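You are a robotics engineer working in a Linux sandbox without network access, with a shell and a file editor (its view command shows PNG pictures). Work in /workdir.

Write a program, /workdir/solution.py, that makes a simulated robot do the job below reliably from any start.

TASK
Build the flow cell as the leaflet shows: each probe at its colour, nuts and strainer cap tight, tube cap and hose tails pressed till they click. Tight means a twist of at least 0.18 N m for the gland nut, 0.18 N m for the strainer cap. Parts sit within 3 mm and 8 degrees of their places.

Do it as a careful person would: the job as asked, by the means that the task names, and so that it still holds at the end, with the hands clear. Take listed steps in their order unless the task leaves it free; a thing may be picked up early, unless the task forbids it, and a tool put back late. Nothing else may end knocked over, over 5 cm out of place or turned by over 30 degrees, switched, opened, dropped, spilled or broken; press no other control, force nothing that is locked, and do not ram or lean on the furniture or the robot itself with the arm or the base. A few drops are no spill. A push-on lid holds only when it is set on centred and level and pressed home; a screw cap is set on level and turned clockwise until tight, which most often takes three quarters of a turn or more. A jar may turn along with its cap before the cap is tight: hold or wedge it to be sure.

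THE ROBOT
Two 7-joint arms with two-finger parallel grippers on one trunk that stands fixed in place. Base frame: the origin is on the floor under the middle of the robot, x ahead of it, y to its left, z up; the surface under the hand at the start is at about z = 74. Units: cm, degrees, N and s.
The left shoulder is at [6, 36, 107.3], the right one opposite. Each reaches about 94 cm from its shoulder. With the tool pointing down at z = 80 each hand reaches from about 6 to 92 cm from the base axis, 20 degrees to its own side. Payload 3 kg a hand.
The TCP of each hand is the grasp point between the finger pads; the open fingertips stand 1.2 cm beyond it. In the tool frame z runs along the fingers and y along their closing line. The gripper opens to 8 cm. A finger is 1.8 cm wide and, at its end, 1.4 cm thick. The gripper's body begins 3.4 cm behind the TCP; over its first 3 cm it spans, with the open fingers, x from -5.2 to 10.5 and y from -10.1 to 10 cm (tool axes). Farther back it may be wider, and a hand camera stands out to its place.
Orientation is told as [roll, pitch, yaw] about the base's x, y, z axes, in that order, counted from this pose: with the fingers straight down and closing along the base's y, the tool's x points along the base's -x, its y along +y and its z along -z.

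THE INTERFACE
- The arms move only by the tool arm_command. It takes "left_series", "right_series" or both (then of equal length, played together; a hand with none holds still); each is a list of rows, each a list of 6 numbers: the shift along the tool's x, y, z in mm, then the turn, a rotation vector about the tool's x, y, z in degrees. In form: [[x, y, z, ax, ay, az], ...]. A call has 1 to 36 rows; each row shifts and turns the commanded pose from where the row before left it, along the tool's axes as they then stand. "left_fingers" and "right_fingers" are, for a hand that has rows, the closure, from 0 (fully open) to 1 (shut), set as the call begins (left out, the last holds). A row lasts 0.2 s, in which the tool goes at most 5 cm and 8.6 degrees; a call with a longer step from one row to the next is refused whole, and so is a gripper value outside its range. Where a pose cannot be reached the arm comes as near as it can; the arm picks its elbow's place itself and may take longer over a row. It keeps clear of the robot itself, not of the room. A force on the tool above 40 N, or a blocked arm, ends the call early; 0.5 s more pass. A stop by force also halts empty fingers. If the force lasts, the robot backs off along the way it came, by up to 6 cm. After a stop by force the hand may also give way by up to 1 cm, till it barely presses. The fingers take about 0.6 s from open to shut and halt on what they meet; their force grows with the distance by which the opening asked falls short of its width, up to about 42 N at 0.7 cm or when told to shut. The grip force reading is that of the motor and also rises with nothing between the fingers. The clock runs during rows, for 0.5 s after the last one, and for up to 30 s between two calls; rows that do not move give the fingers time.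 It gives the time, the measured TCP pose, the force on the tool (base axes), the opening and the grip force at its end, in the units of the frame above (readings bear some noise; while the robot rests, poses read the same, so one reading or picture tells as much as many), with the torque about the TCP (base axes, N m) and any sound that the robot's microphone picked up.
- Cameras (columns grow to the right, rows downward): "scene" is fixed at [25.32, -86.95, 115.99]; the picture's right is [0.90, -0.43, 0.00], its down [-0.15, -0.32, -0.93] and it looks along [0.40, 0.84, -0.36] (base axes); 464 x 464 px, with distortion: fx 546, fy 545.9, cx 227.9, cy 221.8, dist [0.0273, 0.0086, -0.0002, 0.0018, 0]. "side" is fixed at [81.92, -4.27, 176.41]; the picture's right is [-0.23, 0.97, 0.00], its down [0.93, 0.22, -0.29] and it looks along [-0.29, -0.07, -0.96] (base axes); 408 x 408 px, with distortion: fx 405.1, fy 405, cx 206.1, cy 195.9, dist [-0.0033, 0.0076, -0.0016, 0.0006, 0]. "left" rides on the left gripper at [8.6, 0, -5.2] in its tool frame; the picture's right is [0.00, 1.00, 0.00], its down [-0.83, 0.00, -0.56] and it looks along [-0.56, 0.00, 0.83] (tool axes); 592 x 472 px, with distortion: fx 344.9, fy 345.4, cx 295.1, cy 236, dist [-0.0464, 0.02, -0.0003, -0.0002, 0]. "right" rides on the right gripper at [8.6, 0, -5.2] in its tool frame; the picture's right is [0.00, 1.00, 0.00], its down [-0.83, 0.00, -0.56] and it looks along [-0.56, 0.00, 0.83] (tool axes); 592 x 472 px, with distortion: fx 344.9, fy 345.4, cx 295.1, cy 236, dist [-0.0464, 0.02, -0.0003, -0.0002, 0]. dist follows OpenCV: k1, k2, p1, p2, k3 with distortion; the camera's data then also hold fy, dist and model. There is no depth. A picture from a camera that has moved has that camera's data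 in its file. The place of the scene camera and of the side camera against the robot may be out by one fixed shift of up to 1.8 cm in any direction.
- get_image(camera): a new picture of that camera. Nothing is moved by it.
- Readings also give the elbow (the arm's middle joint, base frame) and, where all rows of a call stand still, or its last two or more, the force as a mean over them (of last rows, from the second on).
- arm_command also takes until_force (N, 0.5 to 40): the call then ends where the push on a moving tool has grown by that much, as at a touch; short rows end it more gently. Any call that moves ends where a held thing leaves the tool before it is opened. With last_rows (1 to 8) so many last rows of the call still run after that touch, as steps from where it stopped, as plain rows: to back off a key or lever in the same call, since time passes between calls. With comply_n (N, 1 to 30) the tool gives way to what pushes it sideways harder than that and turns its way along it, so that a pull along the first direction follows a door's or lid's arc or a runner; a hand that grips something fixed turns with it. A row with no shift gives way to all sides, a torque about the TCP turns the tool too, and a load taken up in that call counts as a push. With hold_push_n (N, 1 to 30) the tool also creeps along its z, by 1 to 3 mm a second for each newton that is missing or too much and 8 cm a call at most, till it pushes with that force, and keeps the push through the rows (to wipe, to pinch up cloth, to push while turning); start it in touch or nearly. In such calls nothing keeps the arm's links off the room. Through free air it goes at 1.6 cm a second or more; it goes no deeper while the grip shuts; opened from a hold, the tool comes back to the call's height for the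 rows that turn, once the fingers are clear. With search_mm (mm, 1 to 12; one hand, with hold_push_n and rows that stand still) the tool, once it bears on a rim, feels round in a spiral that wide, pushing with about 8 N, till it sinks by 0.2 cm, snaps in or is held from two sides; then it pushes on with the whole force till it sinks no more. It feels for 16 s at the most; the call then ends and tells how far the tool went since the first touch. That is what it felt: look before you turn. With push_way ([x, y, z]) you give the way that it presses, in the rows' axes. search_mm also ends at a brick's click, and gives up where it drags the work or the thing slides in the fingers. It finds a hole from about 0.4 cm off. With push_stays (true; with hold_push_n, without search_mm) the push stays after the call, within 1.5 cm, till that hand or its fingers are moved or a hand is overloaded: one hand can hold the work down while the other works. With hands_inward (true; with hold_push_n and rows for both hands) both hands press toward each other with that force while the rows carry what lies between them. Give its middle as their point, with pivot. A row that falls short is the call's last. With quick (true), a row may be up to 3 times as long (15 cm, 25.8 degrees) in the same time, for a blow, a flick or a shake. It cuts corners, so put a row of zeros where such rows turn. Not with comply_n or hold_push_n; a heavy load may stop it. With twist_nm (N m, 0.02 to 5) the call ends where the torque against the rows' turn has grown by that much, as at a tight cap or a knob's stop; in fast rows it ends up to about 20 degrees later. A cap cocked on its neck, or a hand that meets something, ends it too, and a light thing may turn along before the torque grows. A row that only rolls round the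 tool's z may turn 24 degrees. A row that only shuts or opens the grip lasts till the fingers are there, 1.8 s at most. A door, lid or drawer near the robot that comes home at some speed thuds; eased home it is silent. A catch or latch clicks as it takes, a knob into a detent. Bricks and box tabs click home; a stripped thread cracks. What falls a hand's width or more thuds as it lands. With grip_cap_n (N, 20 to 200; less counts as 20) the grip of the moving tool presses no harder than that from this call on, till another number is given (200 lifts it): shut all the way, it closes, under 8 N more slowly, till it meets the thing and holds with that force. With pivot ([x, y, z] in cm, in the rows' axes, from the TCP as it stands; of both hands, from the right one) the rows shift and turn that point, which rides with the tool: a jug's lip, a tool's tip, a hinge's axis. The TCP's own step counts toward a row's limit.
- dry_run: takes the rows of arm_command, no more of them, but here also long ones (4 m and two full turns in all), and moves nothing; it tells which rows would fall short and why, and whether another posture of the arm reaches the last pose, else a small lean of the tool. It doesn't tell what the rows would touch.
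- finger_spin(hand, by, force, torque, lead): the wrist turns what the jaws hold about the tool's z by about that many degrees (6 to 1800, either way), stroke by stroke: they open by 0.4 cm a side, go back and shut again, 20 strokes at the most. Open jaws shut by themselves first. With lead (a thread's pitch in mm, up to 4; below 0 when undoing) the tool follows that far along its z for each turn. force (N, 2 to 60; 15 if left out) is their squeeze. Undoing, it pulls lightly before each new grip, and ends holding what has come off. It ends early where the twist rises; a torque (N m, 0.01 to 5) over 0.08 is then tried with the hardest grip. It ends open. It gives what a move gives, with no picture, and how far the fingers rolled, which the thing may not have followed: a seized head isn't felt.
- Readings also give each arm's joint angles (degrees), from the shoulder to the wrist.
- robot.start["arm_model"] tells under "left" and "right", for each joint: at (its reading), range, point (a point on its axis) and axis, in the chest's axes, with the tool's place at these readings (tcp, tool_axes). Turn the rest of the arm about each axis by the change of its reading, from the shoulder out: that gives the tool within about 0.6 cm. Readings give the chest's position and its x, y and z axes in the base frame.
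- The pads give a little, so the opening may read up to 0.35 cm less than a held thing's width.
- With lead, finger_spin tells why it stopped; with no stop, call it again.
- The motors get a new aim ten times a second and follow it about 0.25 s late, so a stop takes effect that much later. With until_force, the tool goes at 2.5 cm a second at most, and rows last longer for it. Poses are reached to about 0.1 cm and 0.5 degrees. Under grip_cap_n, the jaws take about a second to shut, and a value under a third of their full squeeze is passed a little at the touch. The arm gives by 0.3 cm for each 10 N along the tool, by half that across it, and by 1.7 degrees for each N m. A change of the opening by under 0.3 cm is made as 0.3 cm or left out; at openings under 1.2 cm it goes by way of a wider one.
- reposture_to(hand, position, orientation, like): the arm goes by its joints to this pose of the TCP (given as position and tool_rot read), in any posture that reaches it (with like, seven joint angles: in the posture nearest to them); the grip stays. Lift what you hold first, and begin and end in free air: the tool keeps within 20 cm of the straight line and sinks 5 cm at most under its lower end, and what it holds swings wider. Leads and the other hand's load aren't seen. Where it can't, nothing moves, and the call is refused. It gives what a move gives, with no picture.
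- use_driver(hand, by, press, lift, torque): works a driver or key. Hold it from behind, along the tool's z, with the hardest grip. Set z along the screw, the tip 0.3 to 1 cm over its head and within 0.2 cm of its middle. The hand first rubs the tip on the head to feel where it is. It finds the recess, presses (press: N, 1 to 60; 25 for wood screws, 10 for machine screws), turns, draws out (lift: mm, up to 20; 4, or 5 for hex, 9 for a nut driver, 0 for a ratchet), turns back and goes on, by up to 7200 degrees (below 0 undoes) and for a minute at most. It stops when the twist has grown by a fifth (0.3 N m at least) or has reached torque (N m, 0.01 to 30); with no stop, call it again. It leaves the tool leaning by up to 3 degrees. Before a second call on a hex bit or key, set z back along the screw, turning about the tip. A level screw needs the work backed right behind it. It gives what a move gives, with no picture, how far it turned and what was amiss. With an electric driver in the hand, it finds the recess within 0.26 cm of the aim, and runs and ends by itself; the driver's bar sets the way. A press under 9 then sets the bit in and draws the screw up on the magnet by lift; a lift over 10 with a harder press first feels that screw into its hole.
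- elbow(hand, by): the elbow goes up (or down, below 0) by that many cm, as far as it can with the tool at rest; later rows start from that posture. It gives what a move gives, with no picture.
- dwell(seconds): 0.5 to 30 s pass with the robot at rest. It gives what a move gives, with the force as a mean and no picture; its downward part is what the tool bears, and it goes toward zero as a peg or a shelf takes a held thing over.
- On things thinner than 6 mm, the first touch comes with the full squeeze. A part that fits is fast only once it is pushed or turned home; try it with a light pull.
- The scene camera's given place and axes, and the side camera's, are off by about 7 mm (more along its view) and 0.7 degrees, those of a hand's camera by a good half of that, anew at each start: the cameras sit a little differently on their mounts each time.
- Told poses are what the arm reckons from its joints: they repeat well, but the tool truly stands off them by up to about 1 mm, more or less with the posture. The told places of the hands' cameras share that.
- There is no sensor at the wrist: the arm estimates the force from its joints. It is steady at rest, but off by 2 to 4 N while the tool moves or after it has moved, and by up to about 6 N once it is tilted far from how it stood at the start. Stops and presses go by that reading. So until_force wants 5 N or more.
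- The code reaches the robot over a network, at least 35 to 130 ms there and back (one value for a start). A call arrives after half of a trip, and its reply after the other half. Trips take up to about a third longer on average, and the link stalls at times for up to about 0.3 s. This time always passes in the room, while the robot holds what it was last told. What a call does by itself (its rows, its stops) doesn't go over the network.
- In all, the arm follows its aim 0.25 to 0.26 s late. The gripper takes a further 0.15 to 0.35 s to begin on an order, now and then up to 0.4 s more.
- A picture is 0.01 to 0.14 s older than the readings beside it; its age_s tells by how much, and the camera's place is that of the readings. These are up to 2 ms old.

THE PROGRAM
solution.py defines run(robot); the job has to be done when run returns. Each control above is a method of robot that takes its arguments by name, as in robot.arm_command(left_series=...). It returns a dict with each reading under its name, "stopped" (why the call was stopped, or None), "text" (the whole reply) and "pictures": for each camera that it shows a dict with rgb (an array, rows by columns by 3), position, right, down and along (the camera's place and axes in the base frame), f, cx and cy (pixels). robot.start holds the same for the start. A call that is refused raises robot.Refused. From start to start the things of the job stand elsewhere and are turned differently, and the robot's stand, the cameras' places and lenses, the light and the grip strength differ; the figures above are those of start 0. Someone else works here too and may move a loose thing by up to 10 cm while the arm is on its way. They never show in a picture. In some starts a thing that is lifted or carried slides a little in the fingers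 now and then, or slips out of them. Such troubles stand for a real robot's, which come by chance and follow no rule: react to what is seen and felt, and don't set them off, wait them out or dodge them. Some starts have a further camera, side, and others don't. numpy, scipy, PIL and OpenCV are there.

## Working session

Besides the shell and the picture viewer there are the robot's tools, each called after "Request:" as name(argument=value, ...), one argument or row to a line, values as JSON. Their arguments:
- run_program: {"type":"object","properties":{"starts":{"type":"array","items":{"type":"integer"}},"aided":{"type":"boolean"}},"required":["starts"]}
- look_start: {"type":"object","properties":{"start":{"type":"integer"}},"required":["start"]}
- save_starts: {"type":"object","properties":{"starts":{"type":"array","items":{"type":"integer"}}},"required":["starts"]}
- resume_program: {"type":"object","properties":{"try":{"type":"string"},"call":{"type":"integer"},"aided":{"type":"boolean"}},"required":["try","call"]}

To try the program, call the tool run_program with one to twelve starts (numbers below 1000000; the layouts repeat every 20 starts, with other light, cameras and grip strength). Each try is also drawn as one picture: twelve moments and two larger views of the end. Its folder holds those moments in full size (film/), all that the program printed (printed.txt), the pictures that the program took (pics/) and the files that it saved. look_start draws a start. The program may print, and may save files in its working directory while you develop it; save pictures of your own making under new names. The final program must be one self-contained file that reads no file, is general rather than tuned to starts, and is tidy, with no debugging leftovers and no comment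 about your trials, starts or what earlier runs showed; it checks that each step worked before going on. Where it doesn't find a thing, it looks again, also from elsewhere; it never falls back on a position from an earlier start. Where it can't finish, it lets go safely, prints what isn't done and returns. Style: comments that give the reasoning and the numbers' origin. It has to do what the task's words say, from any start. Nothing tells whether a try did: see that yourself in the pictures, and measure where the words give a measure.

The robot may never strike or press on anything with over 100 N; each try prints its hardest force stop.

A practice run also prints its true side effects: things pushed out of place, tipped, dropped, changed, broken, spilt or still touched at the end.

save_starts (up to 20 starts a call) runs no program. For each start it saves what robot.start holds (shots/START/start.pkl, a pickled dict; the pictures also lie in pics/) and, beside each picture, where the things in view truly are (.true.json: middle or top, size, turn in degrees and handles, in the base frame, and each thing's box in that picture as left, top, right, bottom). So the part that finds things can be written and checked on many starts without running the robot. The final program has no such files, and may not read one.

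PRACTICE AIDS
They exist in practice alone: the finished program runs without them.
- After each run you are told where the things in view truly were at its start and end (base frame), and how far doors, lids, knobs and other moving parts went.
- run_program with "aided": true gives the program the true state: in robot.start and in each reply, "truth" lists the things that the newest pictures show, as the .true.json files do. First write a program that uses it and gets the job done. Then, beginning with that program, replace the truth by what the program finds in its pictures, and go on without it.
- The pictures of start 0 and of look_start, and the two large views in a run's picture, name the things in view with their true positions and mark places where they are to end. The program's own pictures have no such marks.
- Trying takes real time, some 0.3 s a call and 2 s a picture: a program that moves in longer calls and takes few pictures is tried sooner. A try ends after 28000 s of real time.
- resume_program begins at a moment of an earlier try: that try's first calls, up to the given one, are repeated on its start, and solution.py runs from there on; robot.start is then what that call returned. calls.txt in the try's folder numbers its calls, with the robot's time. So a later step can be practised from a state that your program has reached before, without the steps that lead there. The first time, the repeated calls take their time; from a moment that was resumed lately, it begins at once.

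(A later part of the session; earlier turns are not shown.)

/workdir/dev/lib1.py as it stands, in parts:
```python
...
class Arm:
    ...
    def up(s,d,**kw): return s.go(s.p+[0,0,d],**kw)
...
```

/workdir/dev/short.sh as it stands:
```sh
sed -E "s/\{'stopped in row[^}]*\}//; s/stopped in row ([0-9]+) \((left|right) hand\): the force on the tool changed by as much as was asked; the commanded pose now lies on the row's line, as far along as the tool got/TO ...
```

```bash
cd /workdir; for s in 2 11 17; do ls -l --time-style=full-iso runs/006_start$s/{left_c0,seal0_pre,nut0_pre,nut0_done,right_c0,end}.pkl runs/006_start$s/film.png | awk '{printf "%s ", substr($7,1,8)}'; echo; done; for s in 11 17; do echo == $s; bash dev/short.sh runs/006_start$s/printed.txt | grep -v -E "^at |resync|hover|truth" | sed -E 's/ T \[[^]]*\]//; s/ F \[[^]]*\]//' | grep -v -E "^ lifted.*gap [1-3]\.[0-9]+ [0-9.]+ *(\{\})?$" | cut -c1-260; done
```

```text
23:58:10 00:00:00 23:10:49 23:32:00 23:21:41 23:40:55 23:11:30 
23:56:08 00:00:00 23:10:48 23:33:38 23:24:01 23:48:08 23:11:27 
23:55:30 00:00:00 23:10:48 23:29:51 23:19:52 23:44:21 23:11:27 
== 11
calib left [53.85 -6.85 -1.9 0.09 -0.19 0.24 -0.01 0. -0. ]
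 grip t23 [0. 0.02 0.07] [0.3, 0.0, 0.2] gap 1.66 17.5 
 down t31 [ 0.01 -0.09 -0.06] [0.3, 0.0, 0.2] gap 1.66 17.2 TOUCH6 
 search t34 [-0.1 0.02 -0.62] [0.2, -0.1, 0.1] gap 1.66 17.3 stopped in row 3 (left hand): it sank and bears again, or is held from two sides; the commanded pose is now the measured one {'the left tool went since the first touch': [-0.08, 0.08, -0.6], 'stopped
 press t41 [0.03 0. 0.96] [0.2, -0.1, 0.1] gap 0.0 9.9 TOUCH12 
 grip t49 [ 0.15 -0.11 0.42] [-0.3, -0.2, -0.2] gap 1.62 17.2 {}
 down t58 [ 0.08 -0.02 0.25] [0.0, 0.2, -0.1] gap 1.61 16.7 TOUCH4 {, }
 search t60 [-0.01 0.03 -0.32] [-0.1, 0.0, -0.1] gap 1.61 16.8 stopped in row 3 (left hand): it sank and bears again, or is held from two sides; the commanded pose is now the measured one {'the left tool went since the first touch': [-0.09, 0.03, -0.57], , 'st
 press t67 [-0.01 -0.01 0.97] [0.0, -0.1, -0.1] gap 0.0 4.4 TOUCH12 {, }
 grip t74 [-0.01 0.01 0.03] [-0.1, -0.2, -0.1] gap 1.62 16.6 {}
 down t83 [ 0.04 -0.06 -0.19] [0.1, 0.1, 0.0] gap 1.62 17.1 TOUCH6 {, }
 search t90 [ 0.04 -0.05 -0.65] [0.3, 0.5, 0.3] gap 1.62 16.7 stopped in row 3 (left hand): it sank and bears again, or is held from two sides; the commanded pose is now the measured one {'the left tool went since the first touch': [-0.03, 0.02, -0.45], , 'sto
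 press t97 [-0.02 -0.06 0.96] [0.5, 0.4, 0.3] gap 0.0 3.2 TOUCH13 {, }
 grip t104 [-0.06 -0.02 0.03] [0.0, -0.1, 0.0] gap 1.5 44.1 {}
 down t112 [ 0.04 -0.13 0.19] [-0.1, 0.0, 0.2] gap 1.5 44.9 TOUCH5 {, }
 search t116 [-0.06 -0.05 -3.85] [0.8, 0.3, 0.3] gap 1.5 44.7 stopped in row 3 (left hand): it sank and bears again, or is held from two sides; the commanded pose is now the measured one {'the left tool went since the first touch': [-0.14, 0.11, -4.05], , 'sto
 press t118 [-0.04 -0.08 -3.85] [0.8, 0.3, 0.3] gap 1.5 44.9 TOUCH8 {, }
 grip t126 [-0.02 0.03 -0.04] [0.0, 0.1, 0.1] gap 1.5 45.5 {}
 down t139 [ 0.01 0.03 -3.94] [0.0, 0.1, 0.0] gap 1.5 45.2 TOUCH32 {, }
 press t141 [ 0.02 0.01 -3.94] [0.0, 0.1, 0.0] gap 1.5 44.2 TOUCH9 {, }
 grip t150 [0.02 0.08 0.03] [0.0, 0.1, 0.1] gap 1.5 45.4 {}
 down t158 [ 0.09 -0.01 0.29] [0.0, -0.1, -0.2] gap 1.5 44.6 TOUCH5 {, }
 search t175 [ 0.27 0.07 -0.17] [-0.4, 0.4, -1.0] gap 1.5 44.8 {'the left tool went since the first touch': [0.18, 0.07, -0.46], }
 press t178 [ 0.39 0.09 -0.2 ] [-0.5, -0.1, -0.2] gap 1.5 44.9 TOUCH10 {, }
 grip t187 [ 0.07 -0.03 0. ] [0.3, 0.1, 0.2] gap 3.09 45.1 {}
 down t201 [ 0.12 0. -5.71] [0.0, 0.0, 0.3] gap 3.03 44.0 TOUCH35 {, }
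 spin t245 [-0.08 0.04 -6. ] [-0.2, -0.1, 179.8] gap 4.76 0.2 {, 'fingers rolled': 720.0, 'strokes': 5}
 spin t284 [-0.08 0.02 -6.07] [-1.0, 0.2, -126.9] gap 4.78 0.0 the twist at the wrist rose to the torque asked for {, 'fingers rolled': 340.0, 'strokes': 4}
 grip t295 [ 0.04 0.02 -0.06] [-0.3, -0.1, -0.1] gap 3.09 44.2 {}
 down t310 [-0.03 0.01 -5.79] [-0.1, -0.1, 0.0] gap 3.09 44.6 TOUCH35 {, }
 spin t354 [-0.08 0.03 -6.05] [-0.1, 0.3, 179.6] gap 4.84 0.1 {, 'fingers rolled': 720.0, 'strokes': 5}
 spin t395 [-0.04 0.02 -6.09] [-0.1, 0.6, -173.9] gap 4.88 0.0 the twist at the wrist rose to the torque asked for {, 'fingers rolled': 395.0, 'strokes': 4}
 grip t407 [ 0.09 0. -0.1 ] [0.0, -0.1, -0.1] gap 3.06 44.8 {}
 down t420 [ 0.02 0. -5.83] [0.1, -0.1, -0.1] gap 3.04 43.9 TOUCH35 {, }
 turn t424 [-0.06 -0.01 -5.88] [-0.1, -0.1, -144.4] gap 3.04 44.2 {}
 turn t435 [-0.05 -0.01 -6.14] [0.1, 0.0, -143.9] gap 3.03 45.1 {}
 turn t447 [-0.04 -0.02 -6.25] [0.0, 0.0, -144.3] gap 3.09 45.1 {}
 turn t455 [-0.13 0. -6.34] [1.0, -0.6, -0.8] gap 3.11 45.0 stopped in row 2 (left hand): the torque grew by the amount asked; the commanded pose is now the measured one {, 'stopped in row 2 (left hand)': 'the torque grew by the amount asked; the commanded pos
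 turn t460 [-0.07 -0.01 -6.23] [-0.1, -0.4, -1.7] gap 3.09 44.4 stopped in row 2 (left hand): the torque grew by the amount asked; the commanded pose is now the measured one {, 'stopped in row 2 (left hand)': 'the torque grew by the amount asked; the commanded
calib right [53.91 -6.84 -1.89 0.27 -0.11 0.28 -0. -0. -0.01]
 grip t490 [0.1 0.06 0.5 ] [0.6, -0.4, 0.2] gap 1.72 17.7 {}
 down t503 [ 0.02 0.03 -3.38] [0.0, 0.1, 0.0] gap 1.7 17.2 TOUCH29 {, }
 grip t512 [0.47 0.24 1.74] [-5.7, -3.6, -0.4] gap 0.0 34.9 {}
 lifted t514 [ 0.01 -0.05 13.68] [-2.7, -1.8, -0.3] gap 0.0 35.0 {}
 down t523 [-0.16 0.11 -2.27] [0.9, 0.0, 0.3] gap 0.0 34.6 {}
 spin t525 [-0.17 0.11 -2.28] [0.9, 0.0, 0.3] gap 0.0 34.6 the jaws are shut, and hold nothing {, 'fingers rolled': 0.0, 'strokes': 0}
 spin t527 [-0.17 0.11 -2.28] [0.9, 0.0, 0.3] gap 0.0 35.1 the jaws are shut, and hold nothing {, 'fingers rolled': 0.0, 'strokes': 0}
 grip t536 [-0.07 0.08 0.04] [0.0, 0.1, 0.2] gap 2.0 45.2 {}
 down t544 [ 0. 0.14 -0.18] [-0.3, 0.2, -0.2] gap 2.0 45.0 TOUCH7 {, }
 search t548 [-0.15 0.04 -2.99] [0.4, -0.9, -0.1] gap 2.0 45.3 stopped in row 3 (right hand): it sank and bears again, or is held from two sides; the commanded pose is now the measured one {'the right tool went since the first touch': [-0.17, -0.07, -2.81], , 
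 press t550 [-0.11 0.04 -2.99] [0.3, -0.6, -0.1] gap 2.0 45.2 TOUCH7 {, }
 grip t559 [ 0.01 -0.02 0.08] [0.2, -0.4, 0.0] gap 1.01 21.7 {}
 down t567 [-0.09 -0.05 -0.61] [0.2, -0.4, 0.0] gap 1.01 22.1 {}
 grip t576 [ 0.03 -0.14 0.22] [-0.3, -0.5, -0.2] gap 2.57 44.7 {}
 down t586 [ 0. -0.07 -1.04] [0.0, -0.3, 0.0] gap 2.57 44.7 TOUCH13 {, }
 press t590 [ 0.23 0.05 -1.41] [0.1, -0.7, 0.0] gap 2.55 45.3 TOUCH20 {'heard': 'snap', , }
== 17
calib left [58.37 -0.48 0.04 0.04 -0.14 -0.16 -0.01 0. 0.01]
 grip t24 [-0.08 0.02 0.04] [0.0, 0.2, 0.2] gap 1.62 18.9 
 down t32 [-0.06 -0.04 -0.53] [0.0, 0.0, 0.1] gap 1.62 19.5 
 press t38 [ 0.13 -0.07 0.92] [0.0, 0.1, 0.0] gap 0.0 32.2 TOUCH10 
 grip t46 [ 0.09 -0.2 0.34] [-0.3, -0.4, -0.2] gap 1.61 20.3 
 down t55 [ 0.1 -0.05 -0.34] [-0.1, -0.4, -0.2] gap 1.6 19.7 
 press t62 [ 0.04 -0.02 0.92] [0.0, -0.2, -0.1] gap 0.01 0.1 TOUCH12 
 grip t69 [-0.13 0.04 -0.04] [-0.1, 0.1, 0.3] gap 0.0 31.5 
 lifted t71 [-0.09 0.07 15.55] [-0.1, 0.1, 0.4] gap 0.0 32.2 
 down t77 [-0.06 0.09 -0.66] [-0.1, 0.1, 0.3] gap 0.0 31.4 
 press t84 [-0.05 0.08 0.01] [0.0, 0.3, 0.3] gap 0.0 0.0 
 grip t90 [ 0.01 0.15 -0.03] [0.0, 0.2, 0.2] gap 1.5 40.9 
 down t98 [ 0.07 -0.02 -0.59] [-0.1, 0.1, -0.2] gap 1.5 41.2 TOUCH9 
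 press t101 [ 0.07 0.04 -2.08] [0.1, 0.1, -0.1] gap 1.5 40.8 
 grip t109 [ 0.02 0.06 -0.1 ] [0.2, 0.0, 0.2] gap 1.48 41.3 
 down t121 [ 0.1 -0.04 -4.02] [0.2, -0.1, -0.1] gap 1.48 41.5 TOUCH32 
 press t123 [ 0.11 -0.04 -4.02] [0.3, -0.1, -0.1] gap 1.48 41.3 TOUCH9 
 grip t131 [-0.02 -0.03 -0.04] [0.1, -0.1, 0.2] gap 1.48 41.4 
 down t144 [-0.07 -0.03 -4.63] [0.3, -0.1, -0.1] gap 1.48 40.9 
 press t147 [-0.03 -0.05 -4.63] [0.3, 0.0, -0.1] gap 1.48 41.0 TOUCH10 
 grip t156 [-0.01 -0.07 0.06] [0.0, -0.2, -0.2] gap 3.02 40.3 
 down t170 [ 0.07 -0.12 -5.38] [0.2, 0.3, 0.1] gap 3.02 40.5 TOUCH32 
 spin t213 [ 0.07 -0.07 -5.59] [-0.8, -0.6, 179.8] gap 4.72 0.1 {'fingers rolled': 720.0, 'strokes': 5}
 spin t272 [ 0.03 -0.11 -5.77] [-0.9, 0.3, -92.4] gap 4.73 0.0 the twist at the wrist rose to the torque asked for {'fingers rolled': 624.0, 'strokes': 6}
 grip t282 [-0.03 0.03 0.01] [-0.1, 0.0, 0.0] gap 3.09 40.8 
 down t295 [-0. -0.05 -5.73] [-0.1, 0.0, 0.0] gap 3.09 41.0 TOUCH34 
 spin t338 [-0.06 -0.05 -6.05] [-0.3, -0.2, 179.4] gap 4.83 0.1 {'fingers rolled': 720.0, 'strokes': 5}
 spin t376 [ 0.02 -0.06 -6.17] [-0.6, -0.2, -143.4] gap 4.86 0.2 the twist at the wrist rose to the torque asked for {'fingers rolled': 373.0, 'strokes': 4}
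 grip t387 [ 0.07 0.03 -0.01] [0.1, -0.2, -0.1] gap 3.04 41.3 
 down t400 [ 0.19 -0.04 -5.75] [-0.2, -0.4, -0.1] gap 3.02 40.6 TOUCH35 
 turn t403 [-0.15 -0.12 -5.81] [0.1, -0.1, -143.9] gap 3.02 40.3 
 turn t414 [ 0.03 -0.02 -6.01] [0.1, 0.1, -144.3] gap 3.09 40.8 
 turn t423 [ 0.01 -0.03 -6.19] [0.3, 0.1, -144.2] gap 3.09 41.1 
 turn t433 [ 0.03 -0.05 -6.34] [-0.5, 0.6, -70.7] gap 3.11 40.8 stopped in row 8 (left hand): the torque grew by the amount asked; the commanded pose is now the measured one 
 turn t440 [ 0. -0.06 -6.32] [0.1, 0.4, -68.9] gap 3.09 40.9 stopped in row 7 (left hand): the torque grew by the amount asked; the commanded pose is now the measured one 
calib right [58.37 -0.46 0.04 0.09 -0.36 -0.15 -0.01 -0.01 0.01]
 grip t471 [-0.02 0.03 0. ] [0.0, 0.1, -0.2] gap 1.69 18.9 
 down t478 [ 0.07 -0.02 -0.14] [0.0, 0.1, -0.2] gap 1.69 19.0 TOUCH7 
 search t484 [ 0.02 -0.16 -3.99] [-0.4, -0.2, 0.3] gap 1.69 19.5 stopped in row 3 (right hand): it sank and bears again, or is held from two sides; the commanded pose is now the measured one {'the right tool went since the first touch': [-0.08, -0.16, -3.84], 
 grip t493 [0.11 0.05 0.03] [-0.2, -0.1, -0.1] gap 3.28 41.0 
 down t503 [ 0.1 -0.1 -1.71] [-0.2, -0.1, -0.1] gap 3.28 40.6 TOUCH17 
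 spin t555 [-0.16 -0.12 -1.73] [-0.5, -0.1, 79.7] gap 1.47 0.1 the grip shut on nothing {'fingers rolled': 460.0, 'strokes': 4}
 spin t557 [-0.13 -0.12 -1.75] [-0.5, -0.1, 79.6] gap 0.0 30.7 the jaws are shut, and hold nothing {'fingers rolled': 0.0, 'strokes': 0}
 grip t567 [-0.06 -0.13 -0.07] [0.2, -0.3, 0.0] gap 2.0 40.9 
 down t579 [ 0.01 -0.05 -3.09] [-0.2, 0.1, -0.1] gap 2.0 40.7 TOUCH26 
 press t582 [ 0.01 -0.05 -3.09] [-0.1, 0.0, -0.1] gap 2.0 40.9 TOUCH10 
 grip t591 [-0.05 0.1 -0.05] [-0.1, -0.1, -0.1] gap 1.01 19.3 
 down t600 [-0.16 0.08 -0.69] [0.0, 0.0, 0.2] gap 0.99 19.1 
 grip t609 [ 0.04 -0.13 0.25] [-0.2, 0.0, 0.1] gap 2.58 40.9 {}
 down t619 [ 0.08 0.03 -0.96] [0.0, 0.1, 0.2] gap 2.58 41.0 TOUCH13 {, }
 press t624 [ 0.34 0.2 -1.15] [0.3, -0.7, 0.2] gap 2.58 40.9 {'heard': 'snap', }
```

```bash
cd /workdir
python3 dev/mont.py runs/004_start3/{left_s0,left_s1,right_s0,right_s1}.pkl runs/004_start5/{left_s0,right_s0}.pkl runs/006_start11/{conductivity_hover,conductivity_done}.pkl runs/006_start17/{seal2_pre,nut1_hover,screen_hover,lid_hover}.pkl -r -s 0.85 -c 4
```

```text
(no output)
```

View /workdir/v/m.png

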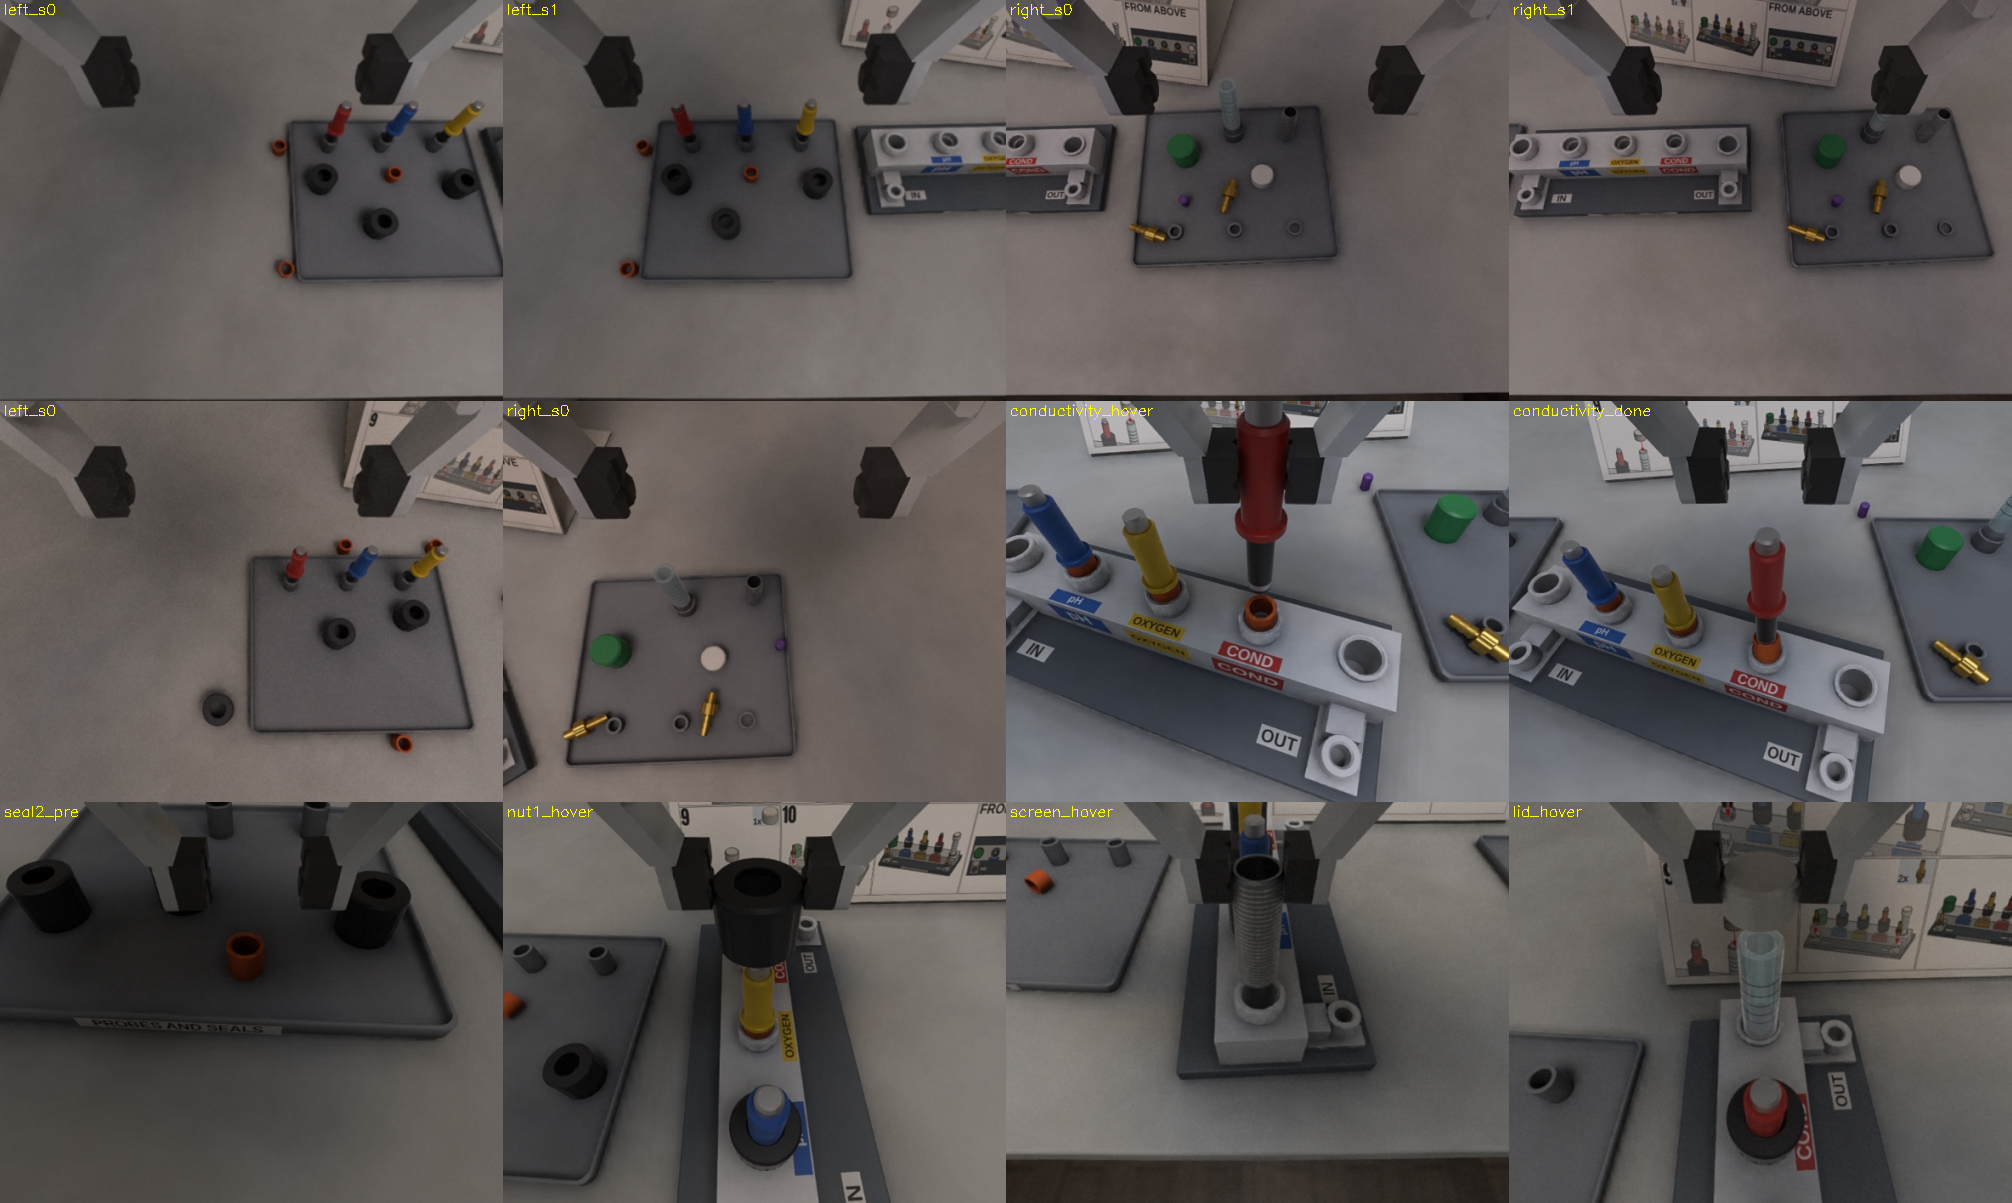

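```bash
cd /workdir; ls; ls dev runs; wc -l dev/*.py
```

```text
dev
pics
runs
shots
solution.py
start0
v
dev:
__pycache__
blk2.pkl
e1.py
e2.py
e3.py
e4.py
e5.py
fitblock.py
lib0.py
lib1.py
mont.py
short.sh
vis0.py

runs:
002_start0
003_start2
004_start1
004_start3
004_start5
004_start7
005_start4
006_start11
006_start17
006_start2
   11 dev/e1.py
   26 dev/e2.py
   20 dev/e3.py
   28 dev/e4.py
   52 dev/e5.py
   80 dev/fitblock.py
   33 dev/lib0.py
   35 dev/lib1.py
   23 dev/mont.py
   11 dev/vis0.py
  319 total
```

```bash
cd /workdir; cat dev/lib0.py dev/lib1.py dev/e5.py
```

```text
import numpy as np, cv2, pickle, time, os
from scipy.spatial.transform import Rotation as Rot
R0=np.diag([-1.,1.,-1.])
def rot_of(rpy): return Rot.from_euler('xyz',rpy,degrees=True).as_matrix()@R0
def rpy_of(R): return Rot.from_matrix(R@R0).as_euler('xyz',degrees=True)
class Bot:
    def __init__(s,robot):
        s.r=robot; s.last=robot.start; s.n=0
    def pose(s,h): return np.array(s.last[h+'_position'],float),rot_of(s.last[h+'_tool_rot'])
    def rows(s,h,p,R,step=3.,turn=8.):
        p0,Ra=s.pose(h); rv=Rot.from_matrix(Ra.T@R).as_rotvec(degrees=True); d=np.array(p)-p0
        n=int(max(1,np.ceil(np.linalg.norm(d)/step),np.ceil(np.linalg.norm(rv)/turn)))
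        rows=[];Rk=Ra
        for k in range(n):
            rows.append(list(map(float,np.r_[Rk.T@d*10/n,rv/n]))); Rk=Rk@Rot.from_rotvec(rv/n,degrees=True).as_matrix()
        return rows
    def go(s,h,p,R,step=3.,turn=8.,**kw):
        rows=s.rows(h,p,R,step,turn)
        while rows:
            s.last=s.r.arm_command(**{h+'_series':rows[:36]},**kw); rows=rows[36:]
            if s.last['stopped']: print('STOP',s.last['stopped']); break
        return s.last
    def pic(s,c,name=None):
        o=s.r.get_image(camera=c); s.n+=1
        p=o['pictures'][c]
        if name: pickle.dump(dict(pic=p,last={k:v for k,v in s.last.items() if k!='pictures'},truth=o.get('truth')),open(name+'.pkl','wb'))
        return p
def look_pose(cam,along_pitch,yaw=0):
    R=rot_of([0,along_pitch,yaw]); return np.array(cam)-R@np.array([8.6,0,-5.2]),R
CAM=np.array([8.6,0,-5.2]); ALONG=np.array([-0.5613,0,0.8276]); DOWN=np.array([-0.8276,0,-0.5613])
def aim(target,dist,pitch,yaw,up=0.1):
    R=rot_of([0,pitch,yaw]); d=ALONG-up*DOWN; d/=np.linalg.norm(d)
    return np.array(target)-R@d*dist-R@CAM,R
import sys; sys.path.insert(0,'/workdir/dev')
import fitblock as FB
D=dict(L=14.1,w=2.4,y0=1.0,zt=78.5,la=-1.3,lb=-0.41,lw=1.795,r0=0.95,z0=79.6,r1=0.89,z1=79.8,r4=1.05,z4=78.78,sy=-4.0,zs=77.2,rs=0.53,ro=0.98,zp=75.48,ix=8.8,iy=-4.0,iw=1.205,ih=0.555,px=14.48,py=5.98,pitch=6.0,ex=12.0,sx=12.0)
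np.set_printoptions(precision=2,suppress=True,linewidth=170)
class Arm:
    def __init__(s,b,h): s.b=b; s.h=h; s.sync()
    def sync(s): s.p,s.R=s.b.pose(s.h)
    @property
    def at(s): return s.b.pose(s.h)[0]
    def call(s,rows,gap=None,**kw):
        if gap is not None: kw[s.h+'_fingers']=float(np.clip(1-gap/8,0,1))
        s.b.last=o=s.b.r.arm_command(**{s.h+'_series':rows},**kw); return o
    def go(s,p,R=None,step=4.5,still=0,**kw):
        R=s.R if R is None else R; p=np.array(p,float)
        rv=Rot.from_matrix(s.R.T@R).as_rotvec(degrees=True); d=p-s.p
        n=int(max(1,np.ceil(np.linalg.norm(d)/step),np.ceil(np.linalg.norm(rv)/8.4))); rows=[];Rk=s.R
        for k in range(n):
            rows.append(list(map(float,np.r_[Rk.T@d*10/n,rv/n]))); Rk=Rk@Rot.from_rotvec(rv/n,degrees=True).as_matrix()
        o=s.call(rows+[[0]*6]*still,**kw); s.p,s.R=p,R
        if o['stopped']: s.sync()
        return o
    def up(s,d,**kw): return s.go(s.p+[0,0,d],**kw)
    def resync(s):
        e=s.at-s.p
        if np.linalg.norm(e)>0.12: print('   resync',e); s.sync()
    def rep(s,tag,ref=0):
        o=s.b.last;h=s.h
        extra={k:v for k,v in o.items() if not k.startswith(('left','right','chest')) and k not in('text','time_s','pictures','truth','stopped')}
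        print(f'{tag:14s} t{o["time_s"]:.0f}',s.at-ref,o[h+'_tool_rot'],'F',o[h+'_ft_force'],'T',o[h+'_ft_torque'],'gap',o[h+'_finger_gap'],o[h+'_finger_force'],o['stopped'] or '',extra or '')
def calibrate(b,a,blk):
    s=1 if a.h=='left' else -1; c=blk['centre']; pics=[]
    for k,(pi,ya,d) in enumerate([(25,0,28),(-5,-s*45,26),(15,-s*100,26),(5,s*30,26)]):
        a.go(*aim([c[0],c[1],78],d,pi,ya),still=1); pics.append(b.pic(a.h,f'{a.h}_c{k}'))
    x,_,_,_=FB.solve(pics,[c[0],c[1],np.radians(blk['yaw'])],[],D); a.x=x; print('calib',a.h,x[:9]); pickle.dump(x,open(a.h+'_cal.pk','wb'))
    a.port=lambda u,v,z:FB.place(np.array([u,v,z],float),x)
def run(robot):
    b=Bot(robot); T=robot.start['truth']; blk=[t for t in T if t['name']=='flow cell block'][0]
    L,R=Arm(b,'left'),Arm(b,'right'); V=rot_of([0,0,0]); park={'left':[42,48,100],'right':[42,-48,100]}
    def things(n): return [t for t in T if t['name']==n and t['tilt']<5]
    def best_yaw(t):
        c=np.array(t['centre'][:2]); best=None
        for y in range(-80,81,20):
            e=np.array([-np.sin(np.radians(y)),np.cos(np.radians(y))])
            cl=min(min(np.linalg.norm(c+k*e*(t['size'][0]/2+1.3)-np.array(o['centre'][:2])) for k in(-1,1))-o['size'][0]/2 for o in T if o is not t and o is not blk)
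            sc=min(cl,2.2)-abs(y)/300
            if best is None or sc>best[0]: best=(sc,y)
        return best[1]
    def pick(a,t,s,w,name,cap=200):
        c=t['centre']; p=np.array([c[0],c[1],t['foot_top_z'][0]+s]); Rr=rot_of([0,0,best_yaw(t)])
        a.go([p[0],p[1],92],Rr,gap=w+1.4); a.resync(); a.go(p+[0,0,4],still=1); b.pic(a.h,name+'_pre'); a.go(p,step=1.5,still=1); a.rep('at '+name,p)
        a.go(p,gap=0,grip_cap_n=cap); a.rep('  grip',p); a.go([p[0],p[1],92],step=2.5); a.rep('  lifted',p); T.remove(t)
    def insert(a,q,s,name,deep,Rr=V,force=8):
        p=q+[0,0,s]; a.go([p[0],p[1],max(92,p[2]+2)],Rr); a.go(p+[0,0,1.5],step=3,still=1); b.pic(a.h,name+'_hover'); a.rep('hover '+name,p)
        a.go(p+[0,0,0.3],step=.6); a.go(p-[0,0,deep],step=max(.15,(deep+.3)/35),until_force=force); a.rep('  down',p)
        if a.at[2]>p[2]-min(deep-.1,0.3):
            a.call([[0]*6]*3,hold_push_n=10,search_mm=3); a.sync(); a.rep('  search',p)
        return p
    def release(a,w,name):
        a.go(a.p,gap=w+1.0); a.go([a.p[0],a.p[1],max(a.p[2]+5,88)],step=2.5); a.resync(); b.pic(a.h,name+'_done')
        print('  truth',[(t['name'],t['centre'],t['tilt']) for t in b.last.get('truth',[]) if np.linalg.norm(np.array(t['centre'][:2])-a.p[:2])<2.5 and t['name']!='flow cell block'])
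    R.go(park['right'],V); calibrate(b,L,blk)
    for i,t in enumerate(things('probe seal')):
        pick(L,t,1.9,1.7,f'seal{i}',20); q=L.port(6*i-6,1,79.8); insert(L,q,1.9,f'seal{i}',0.6); release(L,1.7,f'seal{i}')
        L.go(q+[0,0,3.2],gap=0,grip_cap_n=20); L.go(q+[0,0,1.2],step=.15,until_force=10); L.rep('  press',q+[0,0,1.2]); L.go([q[0],q[1],90]); L.resync()
    for i,n in enumerate(['acidity','oxygen','conductivity']):
        pick(L,things(n+' probe')[0],7.0,1.5,n); q=L.port(6*i-6,1,80.4); p=insert(L,q,7,n,4.6)
        L.go(L.p-[0,0,1.5],step=.1,until_force=15); L.rep('  press',p); release(L,1.5,n)
    for i,t in enumerate(things('gland nut')):
        pick(L,t,3.1,3.2,f'nut{i}'); q=L.port(6*i-6,1,85.1); p=insert(L,q,3.1,f'nut{i}',6.5)
        if i<2:
            for k in range(2):
                b.last=robot.finger_spin(hand='left',by=720,force=20,torque=0.25,lead=1.5); L.sync(); L.rep('  spin',p)
        else:
            for k in range(5):
                L.go(L.p,gap=0); L.call([[0,0,0,0,0,12]]*12,hold_push_n=4,twist_nm=0.4); L.sync(); L.rep('  turn',p)
                if k<4: L.go(L.p,gap=4.2); L.go(L.p,V); L.resync()
        release(L,3.2,f'nut{i}')
    L.go([L.p[0],L.p[1],96],V); L.go(park['left'],V); calibrate(b,R,blk)
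    pick(R,things('strainer screen')[0],5.6,1.8,'screen',20); insert(R,R.port(-12,1,79.6),5.6,'screen',4.2); release(R,1.8,'screen')
    pick(R,things('strainer cap')[0],3.7,3.4,'cap'); p=insert(R,R.port(-12,1,81.2),3.7,'cap',2.8)
    for k in range(2):
        b.last=robot.finger_spin(hand='right',by=720,force=20,torque=0.25,lead=1.5); R.sync(); R.rep('  spin',p)
    release(R,3.4,'cap')
    pick(R,things('sight tube')[0],8.5,2,'tube'); p=insert(R,R.port(12,1,78.8),8.5,'tube',3.5); R.go(R.p-[0,0,1.5],step=.1,until_force=15); R.rep('  press',p); top=R.at[2]+1.1+.5; release(R,2,'tube')
    pick(R,things('meter float')[0],2.1,1.1,'float',20); insert(R,R.port(12,1,top),2.1,'float',0.6); release(R,1.1,'float')
    pick(R,things('tube cap')[0],1.55,2.7,'lid'); p=insert(R,R.port(12,1,top),1.55,'lid',1.6); R.go(R.p-[0,0,2],step=.1,until_force=30); R.rep('  press',p); release(R,2.7,'lid')
    R.go(*aim(R.port(0,0,80),28,-10,0)); b.pic('right','end')
```

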